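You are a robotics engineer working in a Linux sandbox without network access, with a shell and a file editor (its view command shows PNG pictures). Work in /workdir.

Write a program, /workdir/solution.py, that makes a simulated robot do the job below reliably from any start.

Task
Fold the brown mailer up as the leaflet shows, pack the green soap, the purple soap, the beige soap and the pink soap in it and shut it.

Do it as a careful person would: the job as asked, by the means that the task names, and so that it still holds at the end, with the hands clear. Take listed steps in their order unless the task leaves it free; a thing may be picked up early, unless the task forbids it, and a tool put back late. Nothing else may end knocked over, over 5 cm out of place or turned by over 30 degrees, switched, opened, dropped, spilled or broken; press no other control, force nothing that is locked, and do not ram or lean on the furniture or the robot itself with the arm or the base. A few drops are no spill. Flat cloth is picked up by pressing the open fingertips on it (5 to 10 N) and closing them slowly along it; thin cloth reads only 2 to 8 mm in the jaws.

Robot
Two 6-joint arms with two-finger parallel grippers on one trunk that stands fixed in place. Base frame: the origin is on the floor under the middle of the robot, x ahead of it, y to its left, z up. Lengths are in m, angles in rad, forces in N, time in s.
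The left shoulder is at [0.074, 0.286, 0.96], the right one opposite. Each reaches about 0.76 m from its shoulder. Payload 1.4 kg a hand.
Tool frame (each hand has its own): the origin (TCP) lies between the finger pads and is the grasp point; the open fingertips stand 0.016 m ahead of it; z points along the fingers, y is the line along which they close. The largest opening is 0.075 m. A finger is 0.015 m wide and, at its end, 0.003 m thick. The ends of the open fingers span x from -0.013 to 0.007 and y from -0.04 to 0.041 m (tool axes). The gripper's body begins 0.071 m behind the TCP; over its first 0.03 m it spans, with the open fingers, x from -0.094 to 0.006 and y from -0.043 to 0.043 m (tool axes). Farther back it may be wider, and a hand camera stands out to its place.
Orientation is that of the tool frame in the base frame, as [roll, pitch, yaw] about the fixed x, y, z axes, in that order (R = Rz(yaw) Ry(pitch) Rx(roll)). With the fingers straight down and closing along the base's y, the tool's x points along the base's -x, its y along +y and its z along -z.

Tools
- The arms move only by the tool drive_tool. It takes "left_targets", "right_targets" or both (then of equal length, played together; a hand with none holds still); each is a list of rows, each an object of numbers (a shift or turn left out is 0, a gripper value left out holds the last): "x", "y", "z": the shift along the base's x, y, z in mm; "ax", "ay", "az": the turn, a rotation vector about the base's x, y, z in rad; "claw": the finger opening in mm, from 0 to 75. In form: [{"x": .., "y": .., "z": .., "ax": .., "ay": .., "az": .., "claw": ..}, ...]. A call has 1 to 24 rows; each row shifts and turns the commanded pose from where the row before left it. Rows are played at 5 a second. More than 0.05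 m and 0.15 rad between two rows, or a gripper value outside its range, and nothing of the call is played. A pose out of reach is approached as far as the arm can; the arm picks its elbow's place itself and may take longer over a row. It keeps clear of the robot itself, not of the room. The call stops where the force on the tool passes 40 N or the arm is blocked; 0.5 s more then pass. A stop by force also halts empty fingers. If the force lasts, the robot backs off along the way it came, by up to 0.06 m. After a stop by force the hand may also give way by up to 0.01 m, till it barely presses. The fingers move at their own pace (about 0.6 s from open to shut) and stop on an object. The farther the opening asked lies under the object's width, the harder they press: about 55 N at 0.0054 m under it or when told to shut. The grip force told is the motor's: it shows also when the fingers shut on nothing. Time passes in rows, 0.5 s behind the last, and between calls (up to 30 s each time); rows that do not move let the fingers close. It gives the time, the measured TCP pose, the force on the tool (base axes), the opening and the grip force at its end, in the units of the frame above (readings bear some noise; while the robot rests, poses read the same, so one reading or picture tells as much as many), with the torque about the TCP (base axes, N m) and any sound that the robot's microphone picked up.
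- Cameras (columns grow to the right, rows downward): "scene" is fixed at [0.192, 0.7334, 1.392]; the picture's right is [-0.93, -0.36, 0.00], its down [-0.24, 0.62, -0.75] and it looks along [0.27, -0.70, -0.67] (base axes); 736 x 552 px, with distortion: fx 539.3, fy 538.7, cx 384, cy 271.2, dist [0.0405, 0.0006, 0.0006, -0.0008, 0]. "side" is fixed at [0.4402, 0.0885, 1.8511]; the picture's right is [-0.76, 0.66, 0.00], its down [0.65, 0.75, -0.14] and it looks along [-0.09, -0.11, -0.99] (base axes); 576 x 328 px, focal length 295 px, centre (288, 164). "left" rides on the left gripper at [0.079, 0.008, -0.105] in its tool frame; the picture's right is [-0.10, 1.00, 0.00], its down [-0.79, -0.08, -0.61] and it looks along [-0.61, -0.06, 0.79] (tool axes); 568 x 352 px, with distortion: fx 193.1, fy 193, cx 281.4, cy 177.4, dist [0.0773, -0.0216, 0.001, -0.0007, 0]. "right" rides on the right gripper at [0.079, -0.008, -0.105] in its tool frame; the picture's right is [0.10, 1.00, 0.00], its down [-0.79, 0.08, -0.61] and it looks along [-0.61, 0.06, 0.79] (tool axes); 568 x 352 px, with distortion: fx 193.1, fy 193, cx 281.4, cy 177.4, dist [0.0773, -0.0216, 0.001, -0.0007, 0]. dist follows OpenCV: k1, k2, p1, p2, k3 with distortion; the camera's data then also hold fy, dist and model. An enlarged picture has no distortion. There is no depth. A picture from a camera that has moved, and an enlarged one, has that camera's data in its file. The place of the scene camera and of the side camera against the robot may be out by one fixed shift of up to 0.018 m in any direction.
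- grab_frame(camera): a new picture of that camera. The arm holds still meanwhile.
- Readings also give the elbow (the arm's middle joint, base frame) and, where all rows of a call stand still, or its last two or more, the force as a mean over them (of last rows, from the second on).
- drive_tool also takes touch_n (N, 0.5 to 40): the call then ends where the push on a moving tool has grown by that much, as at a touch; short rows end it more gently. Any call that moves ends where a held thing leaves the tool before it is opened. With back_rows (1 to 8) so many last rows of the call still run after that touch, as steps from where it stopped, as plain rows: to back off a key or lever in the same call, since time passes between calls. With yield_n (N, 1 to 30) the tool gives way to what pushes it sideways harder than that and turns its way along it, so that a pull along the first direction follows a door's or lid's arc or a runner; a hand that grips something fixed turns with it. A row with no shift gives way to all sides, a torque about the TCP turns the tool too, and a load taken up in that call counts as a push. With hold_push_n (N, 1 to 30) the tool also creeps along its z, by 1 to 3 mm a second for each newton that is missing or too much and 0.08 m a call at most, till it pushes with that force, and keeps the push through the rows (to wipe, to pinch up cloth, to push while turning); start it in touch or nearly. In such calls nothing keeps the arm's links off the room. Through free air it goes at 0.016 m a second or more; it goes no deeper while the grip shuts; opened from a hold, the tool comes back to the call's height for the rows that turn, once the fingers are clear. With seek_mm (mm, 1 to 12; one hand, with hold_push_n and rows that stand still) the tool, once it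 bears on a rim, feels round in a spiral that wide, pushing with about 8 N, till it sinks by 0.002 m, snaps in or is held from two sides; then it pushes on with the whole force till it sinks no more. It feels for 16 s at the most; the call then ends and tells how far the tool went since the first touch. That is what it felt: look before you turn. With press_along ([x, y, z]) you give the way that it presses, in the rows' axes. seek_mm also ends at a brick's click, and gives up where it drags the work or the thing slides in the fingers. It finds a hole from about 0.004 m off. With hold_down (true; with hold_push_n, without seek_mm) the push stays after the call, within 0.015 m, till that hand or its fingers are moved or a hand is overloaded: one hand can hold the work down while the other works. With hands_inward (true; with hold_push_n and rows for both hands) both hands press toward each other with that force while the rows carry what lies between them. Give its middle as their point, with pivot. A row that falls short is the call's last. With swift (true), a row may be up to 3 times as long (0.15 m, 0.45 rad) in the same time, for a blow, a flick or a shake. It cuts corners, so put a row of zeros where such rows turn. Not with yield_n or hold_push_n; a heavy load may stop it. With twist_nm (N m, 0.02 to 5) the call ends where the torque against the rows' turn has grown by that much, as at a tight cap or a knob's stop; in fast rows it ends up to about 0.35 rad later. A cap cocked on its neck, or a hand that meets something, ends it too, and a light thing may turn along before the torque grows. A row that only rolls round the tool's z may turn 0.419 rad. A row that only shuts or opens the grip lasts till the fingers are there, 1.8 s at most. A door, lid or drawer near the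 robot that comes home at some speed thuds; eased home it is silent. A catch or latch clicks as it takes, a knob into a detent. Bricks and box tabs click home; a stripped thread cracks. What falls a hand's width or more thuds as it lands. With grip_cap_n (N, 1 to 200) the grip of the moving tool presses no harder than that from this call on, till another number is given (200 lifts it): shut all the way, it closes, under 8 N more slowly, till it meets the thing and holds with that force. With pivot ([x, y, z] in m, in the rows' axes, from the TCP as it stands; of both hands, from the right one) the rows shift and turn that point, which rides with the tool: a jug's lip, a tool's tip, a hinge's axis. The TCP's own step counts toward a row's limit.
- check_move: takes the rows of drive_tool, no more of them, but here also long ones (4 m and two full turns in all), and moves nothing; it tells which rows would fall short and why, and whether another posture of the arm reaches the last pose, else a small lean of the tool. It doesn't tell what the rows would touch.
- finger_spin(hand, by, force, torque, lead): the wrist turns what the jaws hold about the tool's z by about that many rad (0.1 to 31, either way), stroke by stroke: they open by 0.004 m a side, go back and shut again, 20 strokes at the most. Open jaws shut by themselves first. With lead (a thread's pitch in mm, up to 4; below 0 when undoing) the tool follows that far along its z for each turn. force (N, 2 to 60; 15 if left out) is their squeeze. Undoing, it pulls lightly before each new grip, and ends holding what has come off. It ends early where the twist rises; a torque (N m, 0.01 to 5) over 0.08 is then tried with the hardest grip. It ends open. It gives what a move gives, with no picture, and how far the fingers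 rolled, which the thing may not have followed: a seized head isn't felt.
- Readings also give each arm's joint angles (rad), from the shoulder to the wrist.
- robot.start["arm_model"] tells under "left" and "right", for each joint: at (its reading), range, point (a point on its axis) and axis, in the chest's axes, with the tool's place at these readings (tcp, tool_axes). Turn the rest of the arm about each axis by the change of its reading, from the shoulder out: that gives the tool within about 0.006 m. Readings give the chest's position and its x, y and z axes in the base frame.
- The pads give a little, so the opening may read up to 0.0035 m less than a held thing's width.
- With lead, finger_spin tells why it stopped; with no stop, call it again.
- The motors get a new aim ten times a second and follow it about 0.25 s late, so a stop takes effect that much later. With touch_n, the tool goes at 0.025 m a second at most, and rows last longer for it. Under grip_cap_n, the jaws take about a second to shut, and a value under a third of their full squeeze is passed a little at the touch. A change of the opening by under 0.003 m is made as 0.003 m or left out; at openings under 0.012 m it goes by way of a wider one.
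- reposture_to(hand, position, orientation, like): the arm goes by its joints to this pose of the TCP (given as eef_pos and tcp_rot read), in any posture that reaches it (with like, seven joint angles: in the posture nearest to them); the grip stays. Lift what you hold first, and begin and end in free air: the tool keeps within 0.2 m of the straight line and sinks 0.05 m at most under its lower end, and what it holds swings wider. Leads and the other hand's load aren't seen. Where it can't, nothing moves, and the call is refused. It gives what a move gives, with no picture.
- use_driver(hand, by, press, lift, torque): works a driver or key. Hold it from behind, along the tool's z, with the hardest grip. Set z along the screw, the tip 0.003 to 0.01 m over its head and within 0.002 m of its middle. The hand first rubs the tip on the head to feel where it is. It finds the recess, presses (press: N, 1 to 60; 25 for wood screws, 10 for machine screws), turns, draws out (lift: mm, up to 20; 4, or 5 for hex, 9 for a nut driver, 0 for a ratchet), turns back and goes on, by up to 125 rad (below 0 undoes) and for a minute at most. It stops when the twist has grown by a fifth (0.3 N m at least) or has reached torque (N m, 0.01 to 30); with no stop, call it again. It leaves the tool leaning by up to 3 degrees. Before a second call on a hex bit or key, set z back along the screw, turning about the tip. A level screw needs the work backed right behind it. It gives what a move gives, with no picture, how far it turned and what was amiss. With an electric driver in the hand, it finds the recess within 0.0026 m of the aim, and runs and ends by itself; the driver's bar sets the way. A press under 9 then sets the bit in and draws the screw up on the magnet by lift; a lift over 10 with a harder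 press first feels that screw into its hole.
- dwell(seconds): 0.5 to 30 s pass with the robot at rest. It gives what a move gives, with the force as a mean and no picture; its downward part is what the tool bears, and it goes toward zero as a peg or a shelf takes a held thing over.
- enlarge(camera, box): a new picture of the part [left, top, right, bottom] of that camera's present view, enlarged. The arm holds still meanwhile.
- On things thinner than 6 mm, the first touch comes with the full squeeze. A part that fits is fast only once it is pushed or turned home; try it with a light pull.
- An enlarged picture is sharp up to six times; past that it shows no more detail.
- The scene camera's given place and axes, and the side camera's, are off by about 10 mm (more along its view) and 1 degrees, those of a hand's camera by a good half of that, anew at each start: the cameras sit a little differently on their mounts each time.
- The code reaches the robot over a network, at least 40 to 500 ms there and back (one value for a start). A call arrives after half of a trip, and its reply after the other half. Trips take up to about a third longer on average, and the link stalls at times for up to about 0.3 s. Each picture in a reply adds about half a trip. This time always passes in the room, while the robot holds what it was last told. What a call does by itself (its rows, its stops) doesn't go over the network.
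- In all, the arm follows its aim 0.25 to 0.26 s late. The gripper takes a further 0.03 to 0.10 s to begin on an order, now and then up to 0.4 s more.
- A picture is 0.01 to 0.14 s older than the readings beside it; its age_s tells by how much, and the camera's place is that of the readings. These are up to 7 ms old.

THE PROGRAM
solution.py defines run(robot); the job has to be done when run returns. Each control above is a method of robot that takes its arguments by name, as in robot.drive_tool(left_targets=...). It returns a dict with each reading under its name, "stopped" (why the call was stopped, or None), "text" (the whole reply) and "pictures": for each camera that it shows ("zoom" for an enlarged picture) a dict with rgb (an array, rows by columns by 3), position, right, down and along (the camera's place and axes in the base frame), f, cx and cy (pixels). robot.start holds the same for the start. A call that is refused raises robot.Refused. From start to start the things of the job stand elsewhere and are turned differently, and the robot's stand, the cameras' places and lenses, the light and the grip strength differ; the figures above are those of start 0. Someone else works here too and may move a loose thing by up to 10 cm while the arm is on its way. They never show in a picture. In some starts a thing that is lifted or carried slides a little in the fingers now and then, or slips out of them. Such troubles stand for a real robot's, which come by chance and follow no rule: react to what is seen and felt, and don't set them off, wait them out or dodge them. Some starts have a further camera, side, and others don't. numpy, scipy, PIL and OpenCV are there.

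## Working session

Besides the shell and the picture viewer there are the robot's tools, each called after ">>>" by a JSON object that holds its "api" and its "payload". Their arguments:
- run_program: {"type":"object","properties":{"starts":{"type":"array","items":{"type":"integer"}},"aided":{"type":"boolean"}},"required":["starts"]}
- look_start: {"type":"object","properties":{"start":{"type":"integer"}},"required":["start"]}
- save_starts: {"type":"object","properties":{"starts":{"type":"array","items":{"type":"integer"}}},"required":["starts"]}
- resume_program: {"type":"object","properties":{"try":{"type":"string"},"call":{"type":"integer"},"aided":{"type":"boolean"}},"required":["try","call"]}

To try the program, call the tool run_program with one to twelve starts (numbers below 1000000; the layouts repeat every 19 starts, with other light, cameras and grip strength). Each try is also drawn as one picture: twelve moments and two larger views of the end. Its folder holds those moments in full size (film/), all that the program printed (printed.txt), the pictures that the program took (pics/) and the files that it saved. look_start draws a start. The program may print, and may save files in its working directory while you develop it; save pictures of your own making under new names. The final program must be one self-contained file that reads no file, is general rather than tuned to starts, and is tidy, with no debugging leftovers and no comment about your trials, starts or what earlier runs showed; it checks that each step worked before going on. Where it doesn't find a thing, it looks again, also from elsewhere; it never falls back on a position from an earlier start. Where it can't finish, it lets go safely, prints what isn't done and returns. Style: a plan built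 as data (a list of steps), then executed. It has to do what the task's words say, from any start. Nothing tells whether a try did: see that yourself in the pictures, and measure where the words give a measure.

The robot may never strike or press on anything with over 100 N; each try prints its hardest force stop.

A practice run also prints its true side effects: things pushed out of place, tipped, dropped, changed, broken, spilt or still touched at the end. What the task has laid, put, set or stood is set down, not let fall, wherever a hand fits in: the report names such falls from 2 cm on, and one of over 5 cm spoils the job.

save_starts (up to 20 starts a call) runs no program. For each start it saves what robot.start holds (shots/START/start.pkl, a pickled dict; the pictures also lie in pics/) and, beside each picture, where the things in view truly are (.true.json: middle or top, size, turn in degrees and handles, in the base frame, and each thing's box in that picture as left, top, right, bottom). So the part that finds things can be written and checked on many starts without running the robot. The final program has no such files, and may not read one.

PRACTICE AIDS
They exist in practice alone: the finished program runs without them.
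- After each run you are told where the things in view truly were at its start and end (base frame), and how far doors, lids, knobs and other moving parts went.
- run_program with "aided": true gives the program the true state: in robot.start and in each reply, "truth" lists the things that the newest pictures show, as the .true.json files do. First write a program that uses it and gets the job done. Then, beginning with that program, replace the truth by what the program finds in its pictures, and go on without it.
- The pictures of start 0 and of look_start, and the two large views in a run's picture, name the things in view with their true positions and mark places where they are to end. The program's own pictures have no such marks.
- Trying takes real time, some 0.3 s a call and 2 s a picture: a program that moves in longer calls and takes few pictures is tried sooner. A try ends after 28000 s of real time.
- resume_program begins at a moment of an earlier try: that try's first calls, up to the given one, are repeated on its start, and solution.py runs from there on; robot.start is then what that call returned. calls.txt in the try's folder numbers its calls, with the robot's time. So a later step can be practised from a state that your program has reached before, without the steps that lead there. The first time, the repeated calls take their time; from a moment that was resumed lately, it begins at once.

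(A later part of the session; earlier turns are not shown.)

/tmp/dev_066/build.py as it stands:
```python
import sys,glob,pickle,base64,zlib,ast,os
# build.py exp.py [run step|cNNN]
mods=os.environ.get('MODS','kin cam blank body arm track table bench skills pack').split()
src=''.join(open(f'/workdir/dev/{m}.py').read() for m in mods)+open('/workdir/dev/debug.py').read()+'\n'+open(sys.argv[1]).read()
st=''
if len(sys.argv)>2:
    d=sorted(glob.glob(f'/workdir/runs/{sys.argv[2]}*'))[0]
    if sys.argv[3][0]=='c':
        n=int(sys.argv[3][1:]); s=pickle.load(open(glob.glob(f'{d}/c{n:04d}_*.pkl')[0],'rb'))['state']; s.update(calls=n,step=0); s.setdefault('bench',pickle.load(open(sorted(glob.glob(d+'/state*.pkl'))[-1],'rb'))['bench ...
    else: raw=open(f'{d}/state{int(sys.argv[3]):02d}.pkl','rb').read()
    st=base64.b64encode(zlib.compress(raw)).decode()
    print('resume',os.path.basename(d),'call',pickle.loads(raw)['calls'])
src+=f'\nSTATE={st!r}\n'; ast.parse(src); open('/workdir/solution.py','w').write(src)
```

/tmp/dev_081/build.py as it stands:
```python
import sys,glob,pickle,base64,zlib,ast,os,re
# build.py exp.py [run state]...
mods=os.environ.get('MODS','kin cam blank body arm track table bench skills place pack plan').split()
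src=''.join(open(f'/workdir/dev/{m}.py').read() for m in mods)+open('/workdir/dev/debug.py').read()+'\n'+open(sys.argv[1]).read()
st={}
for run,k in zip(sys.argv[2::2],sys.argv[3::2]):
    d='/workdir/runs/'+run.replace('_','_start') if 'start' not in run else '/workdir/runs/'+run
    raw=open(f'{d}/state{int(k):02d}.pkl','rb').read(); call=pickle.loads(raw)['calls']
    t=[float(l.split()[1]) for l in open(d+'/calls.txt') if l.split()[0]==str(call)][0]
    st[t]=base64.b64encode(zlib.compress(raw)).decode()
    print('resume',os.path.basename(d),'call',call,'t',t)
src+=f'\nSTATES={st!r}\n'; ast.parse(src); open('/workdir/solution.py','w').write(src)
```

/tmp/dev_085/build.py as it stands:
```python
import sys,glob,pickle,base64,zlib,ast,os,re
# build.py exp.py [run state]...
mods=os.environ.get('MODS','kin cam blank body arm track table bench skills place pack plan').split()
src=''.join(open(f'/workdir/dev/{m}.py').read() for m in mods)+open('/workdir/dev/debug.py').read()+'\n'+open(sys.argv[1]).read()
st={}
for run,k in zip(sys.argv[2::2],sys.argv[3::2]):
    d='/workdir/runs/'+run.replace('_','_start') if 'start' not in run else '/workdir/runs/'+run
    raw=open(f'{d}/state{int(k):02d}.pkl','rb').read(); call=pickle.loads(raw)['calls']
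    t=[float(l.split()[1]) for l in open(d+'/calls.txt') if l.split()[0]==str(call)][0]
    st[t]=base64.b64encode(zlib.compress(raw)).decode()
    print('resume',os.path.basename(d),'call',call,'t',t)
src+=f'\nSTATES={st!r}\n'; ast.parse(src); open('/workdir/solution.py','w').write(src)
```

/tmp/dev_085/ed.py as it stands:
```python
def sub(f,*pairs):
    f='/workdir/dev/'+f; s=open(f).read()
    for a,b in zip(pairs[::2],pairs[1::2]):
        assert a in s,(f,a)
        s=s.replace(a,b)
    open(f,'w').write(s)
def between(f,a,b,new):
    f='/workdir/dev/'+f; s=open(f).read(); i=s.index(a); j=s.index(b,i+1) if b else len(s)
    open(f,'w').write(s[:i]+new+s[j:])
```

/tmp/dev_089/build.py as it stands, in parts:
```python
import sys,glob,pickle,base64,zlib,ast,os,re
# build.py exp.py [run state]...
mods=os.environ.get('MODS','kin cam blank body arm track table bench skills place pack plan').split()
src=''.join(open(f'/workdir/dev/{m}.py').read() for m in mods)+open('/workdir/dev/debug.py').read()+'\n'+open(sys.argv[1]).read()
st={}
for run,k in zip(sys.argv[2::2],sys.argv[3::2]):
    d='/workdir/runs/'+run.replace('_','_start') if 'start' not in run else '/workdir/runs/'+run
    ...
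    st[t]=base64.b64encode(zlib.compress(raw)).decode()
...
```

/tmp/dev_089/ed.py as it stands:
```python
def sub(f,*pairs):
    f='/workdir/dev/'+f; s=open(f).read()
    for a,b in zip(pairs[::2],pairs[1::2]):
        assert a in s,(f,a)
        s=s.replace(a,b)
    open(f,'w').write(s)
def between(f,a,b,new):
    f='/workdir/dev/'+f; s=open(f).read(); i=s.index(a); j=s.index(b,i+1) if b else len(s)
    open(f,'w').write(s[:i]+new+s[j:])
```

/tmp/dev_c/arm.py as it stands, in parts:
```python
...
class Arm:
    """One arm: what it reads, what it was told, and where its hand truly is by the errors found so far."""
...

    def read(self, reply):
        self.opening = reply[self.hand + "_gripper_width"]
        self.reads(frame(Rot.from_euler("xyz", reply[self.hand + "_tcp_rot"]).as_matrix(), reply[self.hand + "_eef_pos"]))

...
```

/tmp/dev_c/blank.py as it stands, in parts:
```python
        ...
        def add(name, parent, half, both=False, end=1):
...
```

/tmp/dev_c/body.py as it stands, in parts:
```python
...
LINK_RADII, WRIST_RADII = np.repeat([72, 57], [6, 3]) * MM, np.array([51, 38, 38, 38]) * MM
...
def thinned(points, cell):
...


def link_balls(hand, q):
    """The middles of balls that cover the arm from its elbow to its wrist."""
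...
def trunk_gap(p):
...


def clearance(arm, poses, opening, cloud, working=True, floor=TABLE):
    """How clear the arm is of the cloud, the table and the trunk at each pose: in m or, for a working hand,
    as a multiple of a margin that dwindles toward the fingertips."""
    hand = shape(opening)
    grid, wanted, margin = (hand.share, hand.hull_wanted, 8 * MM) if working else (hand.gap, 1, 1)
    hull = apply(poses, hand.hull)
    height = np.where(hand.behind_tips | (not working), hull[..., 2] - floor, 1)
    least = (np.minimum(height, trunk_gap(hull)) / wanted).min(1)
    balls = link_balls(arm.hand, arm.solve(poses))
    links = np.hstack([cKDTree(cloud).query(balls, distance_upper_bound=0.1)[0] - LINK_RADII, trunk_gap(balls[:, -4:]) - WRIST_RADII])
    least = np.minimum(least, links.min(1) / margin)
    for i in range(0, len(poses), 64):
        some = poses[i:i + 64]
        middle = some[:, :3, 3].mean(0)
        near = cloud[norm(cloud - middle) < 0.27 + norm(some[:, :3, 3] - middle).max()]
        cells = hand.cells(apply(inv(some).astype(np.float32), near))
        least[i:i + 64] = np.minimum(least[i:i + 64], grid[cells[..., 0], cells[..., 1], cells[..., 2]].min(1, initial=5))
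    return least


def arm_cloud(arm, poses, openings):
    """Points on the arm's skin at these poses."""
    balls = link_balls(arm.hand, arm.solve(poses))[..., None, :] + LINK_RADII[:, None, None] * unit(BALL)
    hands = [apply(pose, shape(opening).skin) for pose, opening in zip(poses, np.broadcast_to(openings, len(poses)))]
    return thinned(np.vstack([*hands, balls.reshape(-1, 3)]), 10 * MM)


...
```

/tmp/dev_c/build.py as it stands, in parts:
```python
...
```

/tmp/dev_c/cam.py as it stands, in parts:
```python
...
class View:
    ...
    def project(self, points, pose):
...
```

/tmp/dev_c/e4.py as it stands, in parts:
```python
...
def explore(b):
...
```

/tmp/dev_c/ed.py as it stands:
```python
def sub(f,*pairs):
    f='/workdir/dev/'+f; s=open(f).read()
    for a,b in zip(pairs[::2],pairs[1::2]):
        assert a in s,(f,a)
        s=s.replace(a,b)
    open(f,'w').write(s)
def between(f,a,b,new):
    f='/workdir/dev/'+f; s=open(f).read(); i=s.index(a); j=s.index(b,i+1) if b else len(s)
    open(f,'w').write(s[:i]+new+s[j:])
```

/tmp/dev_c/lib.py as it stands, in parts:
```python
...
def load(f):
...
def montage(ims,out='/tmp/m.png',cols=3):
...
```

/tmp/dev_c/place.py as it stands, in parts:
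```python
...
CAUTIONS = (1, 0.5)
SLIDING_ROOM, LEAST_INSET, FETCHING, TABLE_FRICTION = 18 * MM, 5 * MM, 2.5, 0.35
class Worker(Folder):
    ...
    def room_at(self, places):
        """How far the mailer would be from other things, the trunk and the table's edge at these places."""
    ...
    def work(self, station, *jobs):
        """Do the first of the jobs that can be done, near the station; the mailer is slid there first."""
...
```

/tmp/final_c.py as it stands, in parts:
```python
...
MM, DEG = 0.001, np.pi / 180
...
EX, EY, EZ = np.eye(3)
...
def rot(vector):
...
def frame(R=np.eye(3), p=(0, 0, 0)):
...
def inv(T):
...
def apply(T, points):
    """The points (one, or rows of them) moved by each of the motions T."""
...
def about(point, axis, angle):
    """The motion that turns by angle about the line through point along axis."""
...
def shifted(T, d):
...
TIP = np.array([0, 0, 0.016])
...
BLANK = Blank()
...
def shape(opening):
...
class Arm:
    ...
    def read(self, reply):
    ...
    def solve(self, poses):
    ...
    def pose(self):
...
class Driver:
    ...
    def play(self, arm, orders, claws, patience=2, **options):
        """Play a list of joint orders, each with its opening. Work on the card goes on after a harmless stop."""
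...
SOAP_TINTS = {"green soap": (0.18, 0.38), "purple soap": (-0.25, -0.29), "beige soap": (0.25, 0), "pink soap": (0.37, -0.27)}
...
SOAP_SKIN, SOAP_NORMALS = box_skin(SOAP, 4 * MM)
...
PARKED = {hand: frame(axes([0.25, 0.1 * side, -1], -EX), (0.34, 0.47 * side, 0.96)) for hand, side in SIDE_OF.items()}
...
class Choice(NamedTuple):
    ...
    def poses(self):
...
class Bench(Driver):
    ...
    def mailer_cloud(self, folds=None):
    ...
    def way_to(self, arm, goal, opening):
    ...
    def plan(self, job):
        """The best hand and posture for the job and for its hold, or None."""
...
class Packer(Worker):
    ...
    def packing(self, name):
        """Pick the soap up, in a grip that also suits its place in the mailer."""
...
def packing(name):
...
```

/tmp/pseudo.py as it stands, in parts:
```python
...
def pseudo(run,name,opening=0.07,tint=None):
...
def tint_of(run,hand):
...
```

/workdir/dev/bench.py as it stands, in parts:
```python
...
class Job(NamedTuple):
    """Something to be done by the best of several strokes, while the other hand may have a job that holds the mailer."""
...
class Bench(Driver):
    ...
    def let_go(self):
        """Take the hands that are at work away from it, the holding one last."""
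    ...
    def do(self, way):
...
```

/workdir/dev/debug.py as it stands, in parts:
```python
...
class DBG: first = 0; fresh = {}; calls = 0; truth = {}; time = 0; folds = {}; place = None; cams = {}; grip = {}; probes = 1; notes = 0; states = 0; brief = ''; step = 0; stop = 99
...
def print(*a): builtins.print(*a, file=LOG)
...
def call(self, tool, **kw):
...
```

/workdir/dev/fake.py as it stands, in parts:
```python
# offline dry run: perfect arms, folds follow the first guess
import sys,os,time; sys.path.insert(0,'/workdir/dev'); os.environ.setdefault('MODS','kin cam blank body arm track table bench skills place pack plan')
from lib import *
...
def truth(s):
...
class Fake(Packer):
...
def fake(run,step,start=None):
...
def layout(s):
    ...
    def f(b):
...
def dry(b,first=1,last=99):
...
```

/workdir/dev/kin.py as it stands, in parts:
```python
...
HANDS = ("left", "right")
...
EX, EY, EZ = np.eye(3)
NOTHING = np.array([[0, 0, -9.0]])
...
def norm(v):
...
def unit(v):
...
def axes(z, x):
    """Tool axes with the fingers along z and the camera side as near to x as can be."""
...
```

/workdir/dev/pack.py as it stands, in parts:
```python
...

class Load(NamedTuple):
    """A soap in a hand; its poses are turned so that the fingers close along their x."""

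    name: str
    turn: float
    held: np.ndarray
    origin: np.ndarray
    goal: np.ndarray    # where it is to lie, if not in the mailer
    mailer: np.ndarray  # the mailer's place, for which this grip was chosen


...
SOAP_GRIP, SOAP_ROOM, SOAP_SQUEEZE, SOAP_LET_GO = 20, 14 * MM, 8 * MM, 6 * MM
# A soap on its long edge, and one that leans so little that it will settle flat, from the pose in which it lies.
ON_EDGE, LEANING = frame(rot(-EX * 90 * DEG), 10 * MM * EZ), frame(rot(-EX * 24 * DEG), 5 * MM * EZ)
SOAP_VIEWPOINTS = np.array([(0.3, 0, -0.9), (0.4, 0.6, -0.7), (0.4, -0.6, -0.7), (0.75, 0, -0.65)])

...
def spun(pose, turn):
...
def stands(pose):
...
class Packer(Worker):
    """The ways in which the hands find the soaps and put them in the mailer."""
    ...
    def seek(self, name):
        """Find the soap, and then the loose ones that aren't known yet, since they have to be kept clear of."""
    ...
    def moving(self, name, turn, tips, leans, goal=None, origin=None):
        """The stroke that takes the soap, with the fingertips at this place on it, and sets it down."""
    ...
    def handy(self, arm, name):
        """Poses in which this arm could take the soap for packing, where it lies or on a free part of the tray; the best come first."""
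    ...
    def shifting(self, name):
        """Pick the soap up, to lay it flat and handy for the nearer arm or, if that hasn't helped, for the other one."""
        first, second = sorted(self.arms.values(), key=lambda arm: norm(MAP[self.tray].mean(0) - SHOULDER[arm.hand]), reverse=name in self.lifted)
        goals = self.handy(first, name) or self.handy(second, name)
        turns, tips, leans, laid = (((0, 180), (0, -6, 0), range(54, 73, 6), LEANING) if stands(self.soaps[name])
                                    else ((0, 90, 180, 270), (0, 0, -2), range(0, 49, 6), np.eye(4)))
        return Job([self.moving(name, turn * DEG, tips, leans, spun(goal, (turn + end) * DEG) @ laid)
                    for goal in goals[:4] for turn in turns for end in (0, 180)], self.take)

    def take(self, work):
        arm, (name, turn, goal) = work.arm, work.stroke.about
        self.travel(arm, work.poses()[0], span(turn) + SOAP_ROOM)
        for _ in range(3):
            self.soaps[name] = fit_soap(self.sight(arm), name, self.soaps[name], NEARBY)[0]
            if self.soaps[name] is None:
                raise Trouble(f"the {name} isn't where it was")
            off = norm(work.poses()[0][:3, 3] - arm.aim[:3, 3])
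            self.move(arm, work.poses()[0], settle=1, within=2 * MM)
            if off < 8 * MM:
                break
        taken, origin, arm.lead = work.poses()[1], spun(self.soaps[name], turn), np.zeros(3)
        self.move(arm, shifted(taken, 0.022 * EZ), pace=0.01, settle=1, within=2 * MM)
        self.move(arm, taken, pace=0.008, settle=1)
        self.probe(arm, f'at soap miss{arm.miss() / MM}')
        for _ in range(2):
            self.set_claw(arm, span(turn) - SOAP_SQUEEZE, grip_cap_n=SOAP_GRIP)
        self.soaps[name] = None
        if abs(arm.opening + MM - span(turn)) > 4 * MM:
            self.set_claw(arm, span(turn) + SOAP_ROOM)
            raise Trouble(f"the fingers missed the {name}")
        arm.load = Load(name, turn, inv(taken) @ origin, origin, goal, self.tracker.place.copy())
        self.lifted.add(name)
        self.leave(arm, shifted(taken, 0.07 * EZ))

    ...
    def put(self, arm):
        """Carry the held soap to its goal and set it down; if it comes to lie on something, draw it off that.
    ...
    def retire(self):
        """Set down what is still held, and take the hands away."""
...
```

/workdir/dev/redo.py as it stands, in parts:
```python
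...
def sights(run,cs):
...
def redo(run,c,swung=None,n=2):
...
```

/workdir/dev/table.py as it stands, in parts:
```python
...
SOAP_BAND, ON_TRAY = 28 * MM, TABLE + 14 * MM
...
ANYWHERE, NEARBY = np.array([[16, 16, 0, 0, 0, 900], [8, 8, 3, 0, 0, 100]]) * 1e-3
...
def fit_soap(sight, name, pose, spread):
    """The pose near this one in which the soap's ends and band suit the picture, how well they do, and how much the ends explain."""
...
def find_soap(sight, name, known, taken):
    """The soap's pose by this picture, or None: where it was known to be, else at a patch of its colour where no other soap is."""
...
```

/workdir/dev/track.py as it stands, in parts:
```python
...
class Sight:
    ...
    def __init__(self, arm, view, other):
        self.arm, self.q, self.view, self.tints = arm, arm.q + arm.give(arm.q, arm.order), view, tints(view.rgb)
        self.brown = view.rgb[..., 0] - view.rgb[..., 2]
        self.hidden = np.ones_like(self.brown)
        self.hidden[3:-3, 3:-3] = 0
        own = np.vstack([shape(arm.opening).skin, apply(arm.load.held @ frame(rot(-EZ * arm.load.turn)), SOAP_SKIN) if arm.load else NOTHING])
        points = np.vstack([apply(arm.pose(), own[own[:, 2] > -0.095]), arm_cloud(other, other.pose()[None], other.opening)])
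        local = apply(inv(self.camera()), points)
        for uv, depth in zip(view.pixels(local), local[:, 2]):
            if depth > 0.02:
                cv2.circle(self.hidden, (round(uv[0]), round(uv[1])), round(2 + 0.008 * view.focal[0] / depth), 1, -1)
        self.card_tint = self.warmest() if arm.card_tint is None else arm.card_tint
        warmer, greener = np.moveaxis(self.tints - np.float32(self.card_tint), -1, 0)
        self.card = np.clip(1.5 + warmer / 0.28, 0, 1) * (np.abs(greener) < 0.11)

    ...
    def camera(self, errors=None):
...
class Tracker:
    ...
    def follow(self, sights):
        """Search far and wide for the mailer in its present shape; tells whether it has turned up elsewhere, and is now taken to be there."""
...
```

View /tmp/m.png

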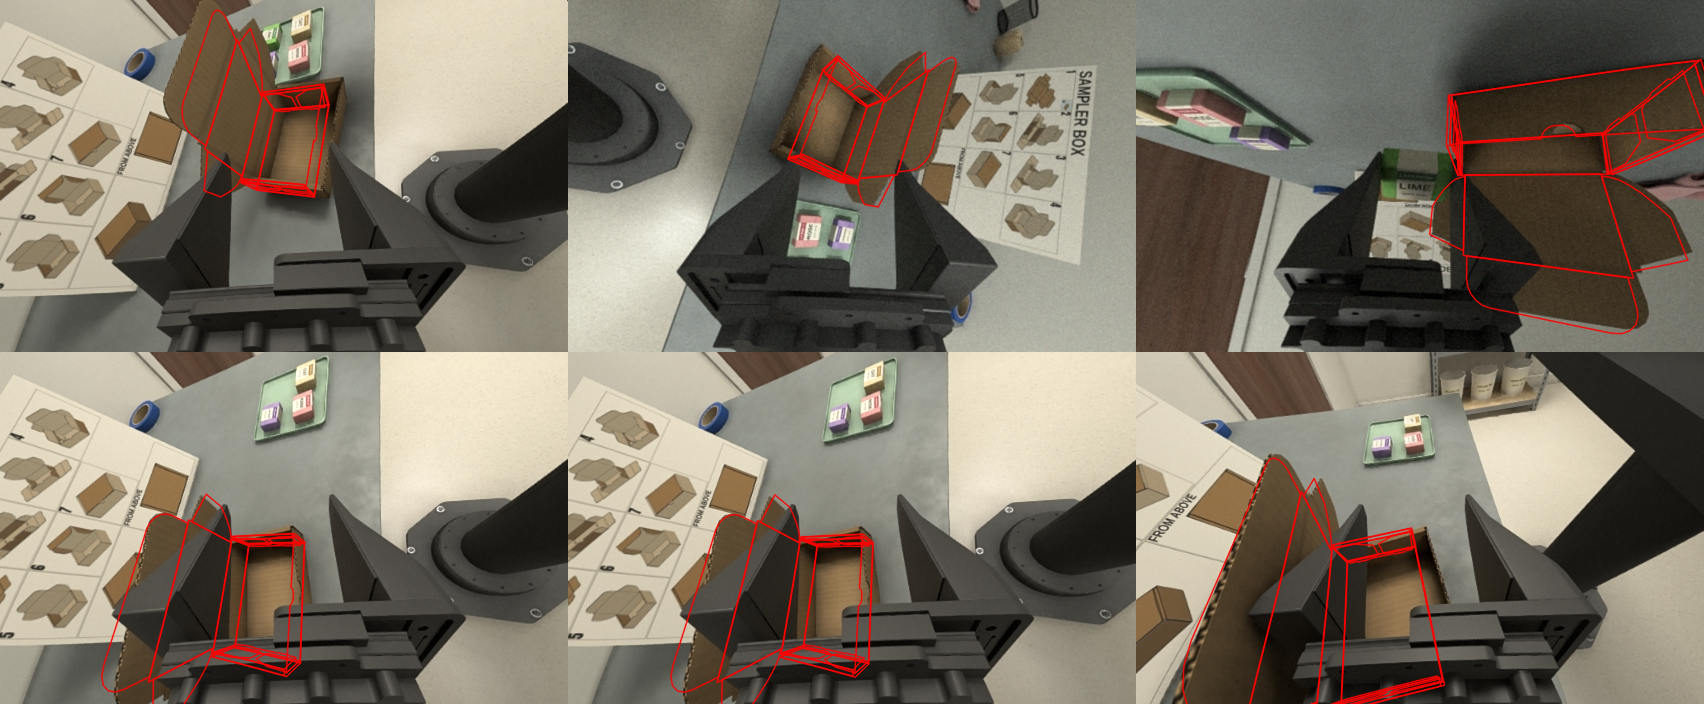

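```bash
cd /workdir && cp solution.py /tmp/keep_c.py && cat > solution.py <<'EOF'
def run(robot):
    for cam in ("scene",):
        r = robot.grab_frame(camera=cam)
        for t in r.get("truth") or []:
            if t["name"] in ("brown mailer", "green soap"):
                print(t["name"], t["centre"], t["yaw"])
EOF
```

```text
(no output)
```

>>> {"api": "resume_program", "payload": {"try": "093_start167", "call": 815, "aided": true}}

```text
start 167: the program ran to its end; ended at 1580 s after 1 calls; force stops 0; side effects: sa lime is still touched; picture: runs/094_start167/film.png
truly, at the start (base frame, m): brown mailer middle [0.487, 0.257, 0.741], turned -115.0 degrees; green soap middle [0.554, -0.214, 0.754], turned 86.0 degrees; brown mailer inside top [0.491, 0.255, 0.742], turned -115.0 degrees; purple soap middle [0.552, -0.136, 0.754], turned 89.0 degrees; beige soap middle [0.482, -0.215, 0.754], turned 92.0 degrees; pink soap middle [0.48, -0.137, 0.754], turned 95.0 degrees; brown mailer right front ear middle [0.368, 0.192, 0.741], turned to -0.0 degrees (shut 90.0, open 0.0); brown mailer right inner wall middle [0.416, 0.101, 0.741], turned to 0.0 degrees (shut 90.0, open 0.0); brown mailer right wall top middle [0.428, 0.127, 0.741], turned to 0.0 degrees (shut 90.0, open 0.0); brown mailer right outer wall middle [0.44, 0.154, 0.741], turned to -0.0 degrees (shut 90.0, open 0.0); brown mailer front wall middle [0.413, 0.291, 0.741], turned to 0.0 degrees (shut 90.0, open 0.0); brown mailer right back ear middle [0.516, 0.124, 0.741], turned to 0.0 degrees (shut 90.0, open 0.0); brown mailer back wall middle [0.563, 0.223, 0.741], turned to -0.0 degrees (shut 90.0, open 0.0); brown mailer right lid wing middle [0.598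, 0.101, 0.741], turned to 0.0 degrees (shut 90.0, open 0.0); brown mailer left front ear middle [0.459, 0.39, 0.741], turned to -0.0 degrees (shut 90.0, open 0.0); brown mailer left outer wall middle [0.535, 0.36, 0.741], turned to -0.0 degrees (shut 90.0, open 0.0)
truly, at the end (base frame, m): brown mailer middle [0.454, 0.054, 0.741], turned -96.0 degrees; green soap middle [0.554, -0.214, 0.825], turned 87.0 degrees; brown mailer inside top [0.458, 0.054, 0.742], turned -96.0 degrees; purple soap middle [0.552, -0.136, 0.754], turned 89.0 degrees; beige soap middle [0.482, -0.215, 0.754], turned 92.0 degrees; pink soap middle [0.48, -0.137, 0.754], turned 95.0 degrees; green soap tray middle [0.517, -0.175, 0.745], turned 91.0 degrees; brown mailer right lid wing middle [0.5, -0.048, 0.85], turned to 0.2 degrees (shut 90.0, open 0.0); brown mailer right back ear middle [0.476, -0.033, 0.766], turned to 89.5 degrees (shut 90.0, open 0.0); brown mailer right wall top middle [0.444, -0.03, 0.794], turned to 83.7 degrees (shut 90.0, open 0.0); brown mailer right outer wall middle [0.444, -0.033, 0.768], turned to 89.5 degrees (shut 90.0, open 0.0); brown mailer right inner wall middle [0.445, -0.027, 0.769], turned to 95.4 degrees (shut 90.0, open 0.0); brown mailer right front ear middle [0.413, -0.026, 0.766], turned to 89.5 degrees (shut 90.0, open 0.0); brown mailer lid middle [0.511, 0.048, 0.849], turned to -0.1 degrees (shut 90.0, open 0.0); brown mailer back wall middle [0.51, 0.048, 0.768], turned to 89.3 degrees (shut 90.0, open 0.0); brown mailer tuck flap middle [0.512, 0.047, 0.926], turned to -0.0 degrees (shut 90.0, open 0.0)
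truly, parts that move: brown mailer right front ear turns from 90 (shut) to 0 (open) degrees: -0 at the start, -26.9 to 149.2 on the way, 89.5 at the end; brown mailer right inner wall turns from 90 (shut) to 0 (open) degrees: 0 at the start, 0 to 108.1 on the way, 95.4 at the end; brown mailer right wall top turns from 90 (shut) to 0 (open) degrees: 0 at the start, 0 to 100.8 on the way, 83.7 at the end; brown mailer right outer wall turns from 90 (shut) to 0 (open) degrees: -0 at the start, -0 to 90.7 on the way, 89.5 at the end; brown mailer front wall turns from 90 (shut) to 0 (open) degrees: 0 at the start, 0 to 147 on the way, 90 at the end; brown mailer right back ear turns from 90 (shut) to 0 (open) degrees: 0 at the start, 0 to 145.6 on the way, 89.5 at the end; brown mailer back wall turns from 90 (shut) to 0 (open) degrees: -0 at the start, -0 to 91.4 on the way, 89.3 at the end; brown mailer right lid wing turns from 90 (shut) to 0 (open) degrees: 0 at the start, 0 to 0.2 on the way, 0.2 at the end
brown mailer [0.454, 0.054, 0.741] -96.0
green soap [0.554, -0.215, 0.825] 87.0
```

```bash
cd /workdir && cp /tmp/final_c.py solution.py && ls runs | tail -2
```

```text
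093_start170
094_start167
```

```bash
cd /workdir && cmp solution.py /tmp/final_c.py && echo solution is final_c; cat > /tmp/t2.py <<'EOF'
exec(open('/tmp/pseudo.py').read())
run='093_start167'
b=layout(15); tr=b.tracker
for n,a in zip(BLANK.names,range(17)):
    tr.folds[a]=DEG*(0 if n in('base','tuck flap','lid') or 'wing' in n else 90)
tr.place[:]=0.454,0.054,-96*DEG
for n in SOAP_TINTS: b.soaps[n]=frame(rot(EZ*b.true[n]['yaw']*DEG),b.true[n]['centre'])
p0=pseudo(run,'867_right').arm.pose(); p1=pseudo(run,'878_right').arm.pose()
print('wait',apply(p0,TIP)/MM,p0[:3,2],'end',apply(p1,TIP)/MM,p1[:3,2])
w=b.plan(b.packing('green soap')).work; arm=w.arm; P=w.poses(); print(arm.hand,apply(P,TIP)/MM,P[0][:3,2])
held=inv(P[1])@spun(b.soaps['green soap'],w.stroke.about[1]); b.soaps['green soap']=None
L=b.arms['left']; L.aim=PARKED['left']; b.play(L,[L.solve(L.aim)],0.07)
arm.aim=shifted(P[1],0.07*EZ); b.play(arm,[arm.solve(arm.aim)],0.044)
way=b.way_to(arm,P[2],arm.claw); tree=cKDTree(b.mailer_cloud())
for p in way[::2]:
    print(apply(p,TIP)/MM,'hand %.0f soap %.0f'%(tree.query(apply(p,shape(0.052).skin))[0].min()/MM,tree.query(apply(p@held,SOAP_SKIN))[0].min()/MM))
EOF
OMP_NUM_THREADS=1 python3 /tmp/t2.py
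```

```text
solution is final_c
wait [ 544.4 -215.2  808.7] [ 0.6 -0.  -0.8] end [434.9  87.7 823.7] [ 0.6 -0.1 -0.8]
right [[ 543.  -213.2  809. ]
 [ 543.  -213.2  754. ]
 [ 421.5   89.6  821. ]
 [ 466.3   84.9  774. ]
 [ 467.3   84.8  756. ]
 [ 472.3   84.3  752. ]] [ 0.6 -0.  -0.8]
[ 540.8 -212.6  832. ] hand 81 soap 121
[ 535.7 -211.4  847.8] hand 83 soap 118
[ 530.  -210.4  863.4] hand 87 soap 115
[ 523.5 -209.7  878.7] hand 95 soap 113
[ 516.4 -209.2  893.8] hand 104 soap 112
[ 508.7 -208.9  908.6] hand 114 soap 113
[ 500.3 -208.9  923. ] hand 118 soap 116
[ 491.3 -209.1  937.1] hand 124 soap 122
[ 487.1 -202.   942.3] hand 120 soap 118
[ 488.  -187.2  939. ] hand 106 soap 103
[ 488.3 -172.3  935.5] hand 91 soap 89
[ 488.1 -157.2  931.9] hand 77 soap 74
[ 487.4 -142.1  928.2] hand 64 soap 60
[ 486.1 -126.9  924.3] hand 51 soap 46
[ 484.2 -111.6  920.3] hand 41 soap 34
[481.7 -96.3 916.2] hand 35 soap 23
[478.7 -81.  911.9] hand 30 soap 14
[475.  -65.7 907.5] hand 25 soap 5
[470.8 -50.5 903. ] hand 23 soap 1
[466.  -35.4 898.4] hand 27 soap 4
[460.6 -20.4 893.7] hand 33 soap 11
[454.6  -5.5 888.8] hand 40 soap 18
[448.    9.2 883.8] hand 46 soap 26
[440.8  23.7 878.8] hand 49 soap 35
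[433.1  37.9 873.6] hand 54 soap 44
[424.8  52.  868.4] hand 61 soap 54
[415.9  65.7 863. ] hand 67 soap 61
[406.5  79.1 857.6] hand 61 soap 55
[396.5  92.2 852.1] hand 56 soap 49
[406.6  91.6 839.7] hand 43 soap 37
[416.6  90.4 827.3] hand 32 soap 26
```

```bash
cd /workdir && cat > /tmp/edit3.py <<'EOF'
import sys; sys.path.insert(0,'/workdir/dev')
from ed import *
sub('body.py',
'''    """How clear the arm is of the cloud, the table and the trunk at each pose: in m or, for a working hand,''',
'''    """How clear the arm and its load are of the cloud, the table and the trunk at each pose: in m or, for a working hand,''',
'''    balls = link_balls(arm.hand, arm.solve(poses))
    links = np.hstack([cKDTree(cloud).query(balls, distance_upper_bound=0.1)[0] - LINK_RADII, trunk_gap(balls[:, -4:]) - WRIST_RADII])
    least = np.minimum(least, links.min(1) / margin)
''','''    balls, load, tree = link_balls(arm.hand, arm.solve(poses)), apply(poses, thinned(arm.carried(), 12 * MM)), cKDTree(cloud)
    gaps = np.hstack([tree.query(balls, distance_upper_bound=0.1)[0] - LINK_RADII, trunk_gap(balls[:, -4:]) - WRIST_RADII,
                      tree.query(load, distance_upper_bound=0.04)[0], load[..., 2] - floor])
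    least = np.minimum(least, gaps.min(1) / margin)
''',
'''    return thinned(np.vstack([*hands, balls.reshape(-1, 3)]), 10 * MM)''',
'''    return thinned(np.vstack([*hands, *apply(poses, arm.carried()), balls.reshape(-1, 3)]), 10 * MM)''')
sub('arm.py','''    def read(self, reply):''','''    def carried(self):
        """Points on the soap that the hand holds, if any, in the tool's axes."""
        return apply(self.load.held @ frame(rot(-EZ * self.load.turn)), SOAP_SKIN) if self.load else np.empty((0, 3))

    def read(self, reply):''')
sub('track.py','''apply(arm.load.held @ frame(rot(-EZ * arm.load.turn)), SOAP_SKIN) if arm.load else NOTHING])''','''arm.carried()])''')
EOF
python3 /tmp/edit3.py && OMP_NUM_THREADS=1 python3 /tmp/t2.py | head -3; cat dev/dry.py
cat > /tmp/t3.py <<'EOF'
exec(open('/workdir/dev/fake.py').read())
import io,contextlib
old=sys.argv[1]=='old'
real=Arm.carried
if old: Arm.carried=lambda self: np.empty((0,3))
gaps=[]
_w=Fake.way_to
def way_to(self,arm,goal,opening):
    way=_w(self,arm,goal,opening)
    if arm.load:
        pts=apply(np.array(way),real(arm)).reshape(-1,3)
        gaps.append(round(cKDTree(np.vstack([self.mailer_cloud(),self.things])).query(pts)[0].min()/MM))
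    return way
Fake.way_to=way_to
for L in map(int,sys.argv[2:]):
    b=layout(L); tr=b.tracker; gaps.clear()
    for a,n in enumerate(BLANK.names): tr.folds[a]=DEG*(0 if n in('base','tuck flap','lid') or 'wing' in n else 90)
    # a free place near the folding station
    cand=np.array([(x,y,-95*DEG) for x in (0.43,0.45,0.41) for y in np.arange(0.05,0.3,0.02)]); tr.place[:]=cand[0]
    tr.place[:]=cand[np.argmax(b.room_at(cand)>SLIDING_ROOM)]
    print(L,tr.place*[100,100,1/DEG],end=' '); dry(b,15,19); print('    soap gaps',gaps,flush=True)
EOF
export OMP_NUM_THREADS=1; (timeout 560 python3 /tmp/t3.py old $(seq 0 18) > /tmp/o_old.txt 2>&1 &) ; timeout 560 python3 /tmp/t3.py new $(seq 0 18) > /tmp/o_new.txt 2>&1; echo OLD; grep gaps /tmp/o_old.txt | tr -d '\n'; echo; echo NEW; cat /tmp/o_new.txt
```

```text
wait [ 544.4 -215.2  808.7] [ 0.6 -0.  -0.8] end [434.9  87.7 823.7] [ 0.6 -0.1 -0.8]
right [[ 543.  -213.2  809. ]
 [ 543.  -213.2  754. ]
exec(open('/workdir/dev/fake.py').read())
for s in map(int,sys.argv[1:]):
    print(f'L{s}: ',end=''); dry(layout(s))
OLD
    soap gaps [19, 18, 20, 20]    soap gaps [22, 22, 22, 22]    soap gaps [22, 11, 18, 20]    soap gaps [17, 18, 22, 20]    soap gaps [20, 19, 20, 20]    soap gaps [22, 22, 22, 22]    soap gaps [22, 18, 22, 22]    soap gaps [22, 18, 17, 15]    soap gaps [22, 22, 22, 57, 22]    soap gaps [19, 16, 19, 18]    soap gaps [22, 22, 22, 22]    soap gaps [12, 18, 17, 19]    soap gaps [47, 12, 46, 22, 20, 19]    soap gaps [17, 22, 22, 56, 18]    soap gaps [20, 47, 19, 22, 22]    soap gaps [4, 18, 22, 19]    soap gaps [22, 22, 22, 22]    soap gaps [22, 22, 20, 21]    soap gaps [22, 22, 22, 53, 22]
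NEW
0 [ 43.   5. -95.] 15Ct 16t 17t 18t ok
    soap gaps [22, 22, 22, 22]
1 [ 43.   5. -95.] 15Ct 16t 17t 18t ok
    soap gaps [22, 22, 22, 22]
2 [ 43.   5. -95.] 15Ct 16t 17t 18t ok
    soap gaps [22, 22, 22, 22]
3 [ 43.  15. -95.] 15ct 16t 17t 18t ok
    soap gaps [22, 22, 22, 22]
4 [ 43.   9. -95.] 15Ct 16t 17t 18t ok
    soap gaps [22, 22, 20, 20]
5 [ 43.   7. -95.] 15Ct 16t 17t 18t ok
    soap gaps [22, 22, 22, 22]
6 [ 45.  11. -95.] 15Ct 16CT 17T 18T ok
    soap gaps [22, 21, 22, 22]
7 [ 43.  17. -95.] 15Ct 16t 17t 18T ok
    soap gaps [22, 22, 22, 22]
8 [ 43.   5. -95.] 15Ct 16t 17t 18tt ok
    soap gaps [22, 22, 22, 57, 22]
9 [ 43.   5. -95.] 15Ct 16t 17t 18t ok
    soap gaps [22, 22, 22, 22]
10 [ 43.   7. -95.] 15Ct 16t 17t 18t ok
    soap gaps [22, 22, 22, 22]
11 [ 43.   5. -95.] 15Ct 16t 17t 18t ok
    soap gaps [22, 22, 22, 22]
12 [ 43.   5. -95.] 15tCt 16tt 17t 18t ok
    soap gaps [47, 22, 46, 22, 20, 22]
13 [ 45.  11. -95.] 15ct 16t 17Ct 18tt ok
    soap gaps [22, 22, 22, 56, 22]
14 [ 43.  11. -95.] 15ct 16Tt 17t 18T ok
    soap gaps [22, 47, 22, 22, 22]
15 [ 43.   5. -95.] 15t 16Ct 17t 18t ok
    soap gaps [14, 22, 22, 22]
16 [ 43.   5. -95.] 15Ct 16t 17t 18t ok
    soap gaps [22, 22, 22, 22]
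17 [ 43.   5. -95.] 15t 16t 17t 18t ok
    soap gaps [22, 22, 20, 22]
18 [ 43.  13. -95.] 15ct 16t 17t 18Ctt ok
    soap gaps [22, 22, 22, 53, 22]
```

```bash
cd /workdir && cat > /tmp/t4.py <<'EOF'
exec(open('/workdir/dev/redo.py').read())
import re
rng=np.random.default_rng(0)
n=fp=0; nf=fpf=0; tp=nt=0
for run in sorted(glob.glob('/workdir/runs/08[59]_start*')):
    run=run.split('/')[-1]
    for l in open(f'/workdir/runs/{run}/log.txt'):
        m=re.match(r'\s+c(\d+) survey ([\d.]+)',l)
        if not m: continue
        c,share=int(m[1]),float(m[2])
        if share>0.84 and rng.random()>0.25: continue
        try:
            cs=[k for k in (c-1,c) if glob.glob(f'/workdir/runs/{run}/c{k:04d}_*.pkl')]
            tr,S,d=sights(run,cs)
        except Exception as e: print(run,c,e); continue
        p=tr.place.copy(); moved=tr.follow(S); n+=1; nf+=share<0.84
        if moved:
            m=[t for t in d['truth'] or [] if t['name']=='brown mailer']
            fp+=1; print('MOVED',run,c,share,p*[1e3,1e3,1/DEG],tr.place*[1e3,1e3,1/DEG],m and (m[0]['centre'],m[0]['yaw']),flush=True)
        elif share>0.84:
            a=rng.uniform(0,6.28); tr.place[:]=p+[0.14*np.cos(a),0.14*np.sin(a),rng.uniform(-0.3,0.3)]
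            nt+=1; mv=tr.follow(S); tp+=mv and norm((tr.place-p)[:2])<0.04
print('checked',n,'poor',nf,'moved',fp,'| displaced 14 cm',nt,'found',tp)
EOF
cat > /tmp/t5.py <<'EOF'
exec(open('/tmp/pseudo.py').read())
run='093_start170'; T={h:tint_of(run,h) for h in HANDS}; ims=[]
for name in ('800_right','838_right','909_right'):
    s=pseudo(run,name,tint=T['right']); im=s.view.rgb.astype(np.uint8).copy()
    for soap in SOAP_TINTS:
        p=find_soap(s,soap,None,NOTHING)
        if p is None: print(name,soap,None); continue
        flat=frame(axes(EZ,p[:3,0]),(*p[:2,3],ON_TRAY))
        fits=[fit_soap(s,soap,q,NEARBY) for q in (flat,flat@ON_EDGE)]
        ray=unit(p[:3,3]-s.camera()[:3,3])
        print(name,soap,'cross %.2f'%(ray@p[:3,1]),[('%.2f'%f[1],'%.0f'%f[2]) for f in fits])
        best=max(fits,key=lambda f:f[2])[0]
        for uv in s.view.project(apply(best,SOAP_SKIN[::3]),s.camera()): cv2.circle(im,(round(uv[0]),round(uv[1])),0,(255,0,0) if stands(best) else (0,0,255),-1)
    ims.append(im)
montage(ims)
EOF
export OMP_NUM_THREADS=1; (timeout 500 python3 /tmp/t4.py > /tmp/o4.txt 2>&1 &); python3 /tmp/t5.py
cat > /tmp/t6.py <<'EOF'
exec(open('/workdir/dev/fake.py').read())
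for L in range(19):
    b=layout(L); tr=b.tracker
    for a,n in enumerate(BLANK.names): tr.folds[a]=DEG*(0 if n in('base','tuck flap','lid') or 'wing' in n else 90)
    cand=np.array([(x,y,-60*DEG) for x in (0.43,0.45,0.41) for y in np.arange(0.05,0.3,0.02)]); tr.place[:]=cand[0]
    tr.place[:]=cand[np.argmax(b.room_at(cand)>SLIDING_ROOM)]
    o=[]
    for k,name in enumerate(SOAP_TINTS):
        for j,n in enumerate(SOAP_TINTS): b.soaps[n]=frame(rot(EZ*b.true[n]['yaw']*DEG),b.true[n]['centre']) if j>=k else None
        b.soaps[name]=b.soaps[name]@ON_EDGE; b.lifted={name}; r='-'
        for b.caution in CAUTIONS:
            w=b.plan(b.shifting(name))
            if w: r=w.work.arm.hand[0]+('' if b.caution==1 else '?')+'%.0f/%.0f'%tuple(np.arccos(-w.work.poses()[[1,-1],2,2])/DEG); break
        o.append(r)
    print(L,o,flush=True)
EOF
timeout 450 python3 /tmp/t6.py; cat /tmp/o4.txt
```

```text
800_right green soap cross 0.41 [('2.45', '1856'), ('1.98', '1363')]
800_right purple soap cross 0.32 [('1.51', '1019'), ('0.00', '0')]
800_right beige soap None
800_right pink soap cross 0.54 [('1.51', '947'), ('0.00', '0')]
838_right green soap cross 0.18 [('1.35', '896'), ('2.56', '1135')]
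838_right purple soap cross 0.11 [('1.23', '1067'), ('0.00', '0')]
838_right beige soap None
838_right pink soap cross 0.37 [('1.41', '883'), ('0.00', '0')]
909_right green soap None
909_right purple soap cross -0.08 [('1.52', '954'), ('1.64', '469')]
909_right beige soap None
909_right pink soap cross 0.20 [('1.41', '819'), ('0.00', '0')]
0 ['-', '-', '-', '-']
1 ['r30/36', 'r30/36', 'r36/30', 'r36/30']
2 ['r30/36', 'r30/36', 'r18/48', 'r24/42']
3 ['-', 'l30/36', '-', 'l30/36']
4 ['-', 'l30/36', 'r18/48', 'r18/48']
5 ['r18/48', 'r36/30', 'l18/48', '-']
6 ['-', '-', '-', '-']
7 ['-', 'l18/48', 'r36/30', 'r36/30']
8 ['r36/30', 'r36/30', 'r30/36', 'r30/36']
9 ['-', '-', '-', '-']
10 ['r18/48', 'r36/30', '-', 'r30/36']
11 ['r18/48', 'r18/48', 'r36/30', 'r30/36']
12 ['r18/48', 'r18/48', 'r18/48', 'r18/48']
13 ['-', '-', '-', '-']
14 ['l30/36', 'l18/48', 'r18/48', 'l30/36']
15 ['-', '-', '-', '-']
16 ['r36/30', 'r36/30', 'r30/36', 'r30/36']
17 ['r18/48', '-', '-', '-']
18 ['-', 'r36/30', '-', '-']
```

View /tmp/m.png

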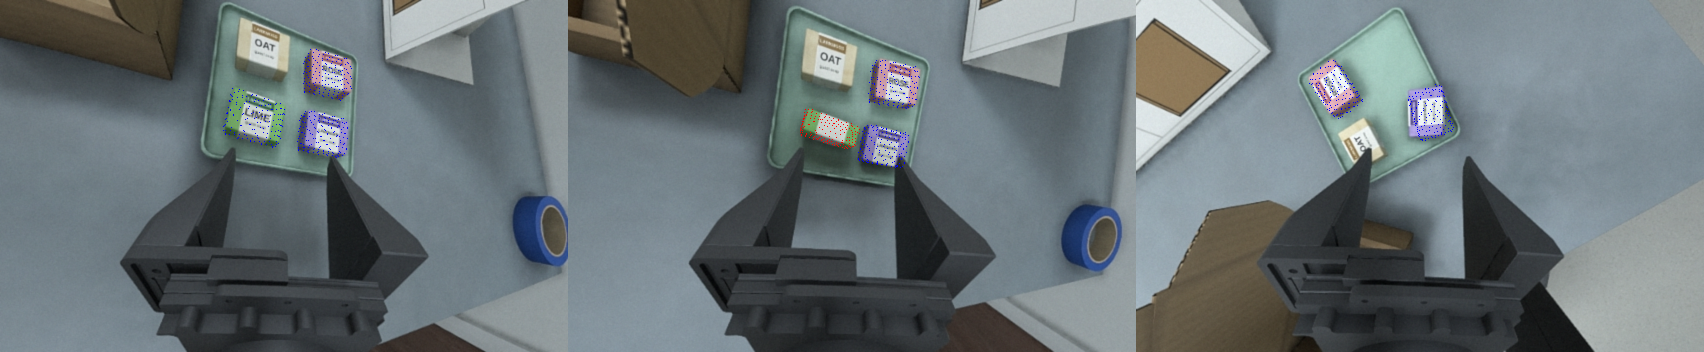

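```bash
cd /workdir && cat > /tmp/edit4.py <<'EOF'
import sys; sys.path.insert(0,'/workdir/dev')
from ed import *
between('pack.py','# A soap on its long edge','SOAP_VIEWPOINTS = ','''ON_EDGE = frame(rot(-EX * 90 * DEG), 10 * MM * EZ)
SHIFTS = [Shift(turn, end, (0, 0, -2), range(0, 49, 6), np.eye(4)) for turn in (0, 90, 180, 270) for end in (0, 180)]
TIPPINGS = [Shift(turn, end, (0, -6, 0), leans, frame(rot(-EX * roll * DEG), 5 * MM * EZ)) for turn in (0, 180) for end in (0, 90, 180, 270)
            for leans, roll in ((range(54, 73, 6), 24), (range(120, 145, 6), 156))]
''')
sub('pack.py','''class Load(NamedTuple):''','''class Shift(NamedTuple):
    """A way to lay a soap anew: the grip's turn, how the soap ends turned from its goal, the grip, and the pose in which it is let go."""

    turn: int
    end: int
    tips: tuple
    leans: range
    laid: np.ndarray


class Load(NamedTuple):''')
between('pack.py','        turns, tips, leans, laid = ((','    def take(','''        return Job([self.moving(name, turn * DEG, tips, leans, spun(goal, (turn + end) * DEG) @ laid)
                    for goal in goals[:4] for turn, end, tips, leans, laid in (TIPPINGS if stands(self.soaps[name]) else SHIFTS)], self.take)

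''')
EOF
python3 /tmp/edit4.py; export OMP_NUM_THREADS=1; timeout 550 python3 /tmp/t6.py; cat /tmp/o4.txt
```

```text
0 ['r30/36', 'r42/24', 'r30/36', 'r30/36']
1 ['r30/36', 'r30/36', 'r36/30', 'r36/30']
2 ['r30/36', 'r30/36', 'r18/48', 'r24/42']
3 ['r42/24', 'l30/36', 'r36/30', 'l30/36']
4 ['r42/24', 'l30/36', 'r36/30', 'r30/36']
5 ['r30/36', 'r36/30', 'r30/36', 'r36/30']
6 ['r30/36', '-', 'l?30/36', '-']
7 ['r36/30', 'r36/30', 'r36/30', 'r36/30']
8 ['r36/30', 'r36/30', 'r30/36', 'r30/36']
9 ['r30/36', 'r36/30', 'r30/36', 'r36/30']
10 ['r18/48', 'r36/30', 'r30/36', 'r30/36']
11 ['r18/48', 'r18/48', 'r36/30', 'r30/36']
12 ['r18/48', 'r18/48', 'r18/48', 'r18/48']
13 ['r48/18', 'r?30/36', '-', 'r42/24']
14 ['l30/36', 'l18/48', 'r18/48', 'l30/36']
15 ['r30/36', 'r54/12', 'r30/36', 'r30/36']
16 ['r36/30', 'r36/30', 'r30/36', 'r30/36']
17 ['r18/48', 'r36/30', 'r30/36', 'r36/30']
18 ['r30/36', 'r36/30', 'r36/30', '-']
```

```bash
cd /workdir && cat > dev/e5.py <<'EOF'
DBG.probes=0
def told(b,name):
    b.call('grab_frame',camera='scene'); t=DBG.truth[name]; return f"z{t['centre'][2]*1e3:.0f} t{t.get('tilt')}"
def trial(b,name):
    o=name[:2]+':'
    b.seek(name)
    def up():
        goals=b.handy(b.arms['right'],name)
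        return Job([b.moving(name,t*DEG,(0,0,-2),leans,spun(g,(t+e)*DEG)@frame(rot(-EX*roll*DEG),9*MM*EZ)) for g in goals[:2]+[b.soaps[name]] for t in (0,180) for e in (0,90,180,270)
                    for leans,roll in ((range(42,49,3),80),(range(-36,-29,3),-80))],b.take)
    way=b.plan(up())
    if not way: return o+'noway'
    b.do(way); b.put(way.work.arm); b.fallen.add(name); b.soaps[name]=None
    b.seek(name); o+=told(b,name); 
    for _ in range(3):
        if b.soaps[name] is None: o+=' lost'; b.seek(name); continue
        o+=' E' if stands(b.soaps[name]) else ' F'
        if not stands(b.soaps[name]): break
        b.work(None,lambda:b.shifting(name)); b.put(next(a for a in b.arms.values() if a.load)); b.seek(name); o+=' '+told(b,name)
    return o
def run(robot):
    b=DBG.bench=Packer(robot); b.explore(); out=[]
    for name in SOAP_TINTS:
        try: out.append(trial(b,name))
        except Trouble as t:
            out.append(name[:2]+' ! '+str(t)[:60]); b.let_go()
            for a in b.arms.values():
                if a.load: b.retire()
        print(out[-1])
    b.retire(); builtins.print(' | '.join(out))
EOF
python3 dev/build.py dev/e5.py && sed -i 's/^            except Exception as e: print/&/; s/^for run in sorted(glob.glob(.\/workdir\/runs\/08\[59\]_start\*.)):/&\n    print("so far",n,nf,fp,nt,tp,flush=True)/' /tmp/t4.py && (OMP_NUM_THREADS=1 nohup timeout 1500 python3 /tmp/t4.py > /tmp/o4.txt 2>&1 &)
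```

```text
(no output)
```

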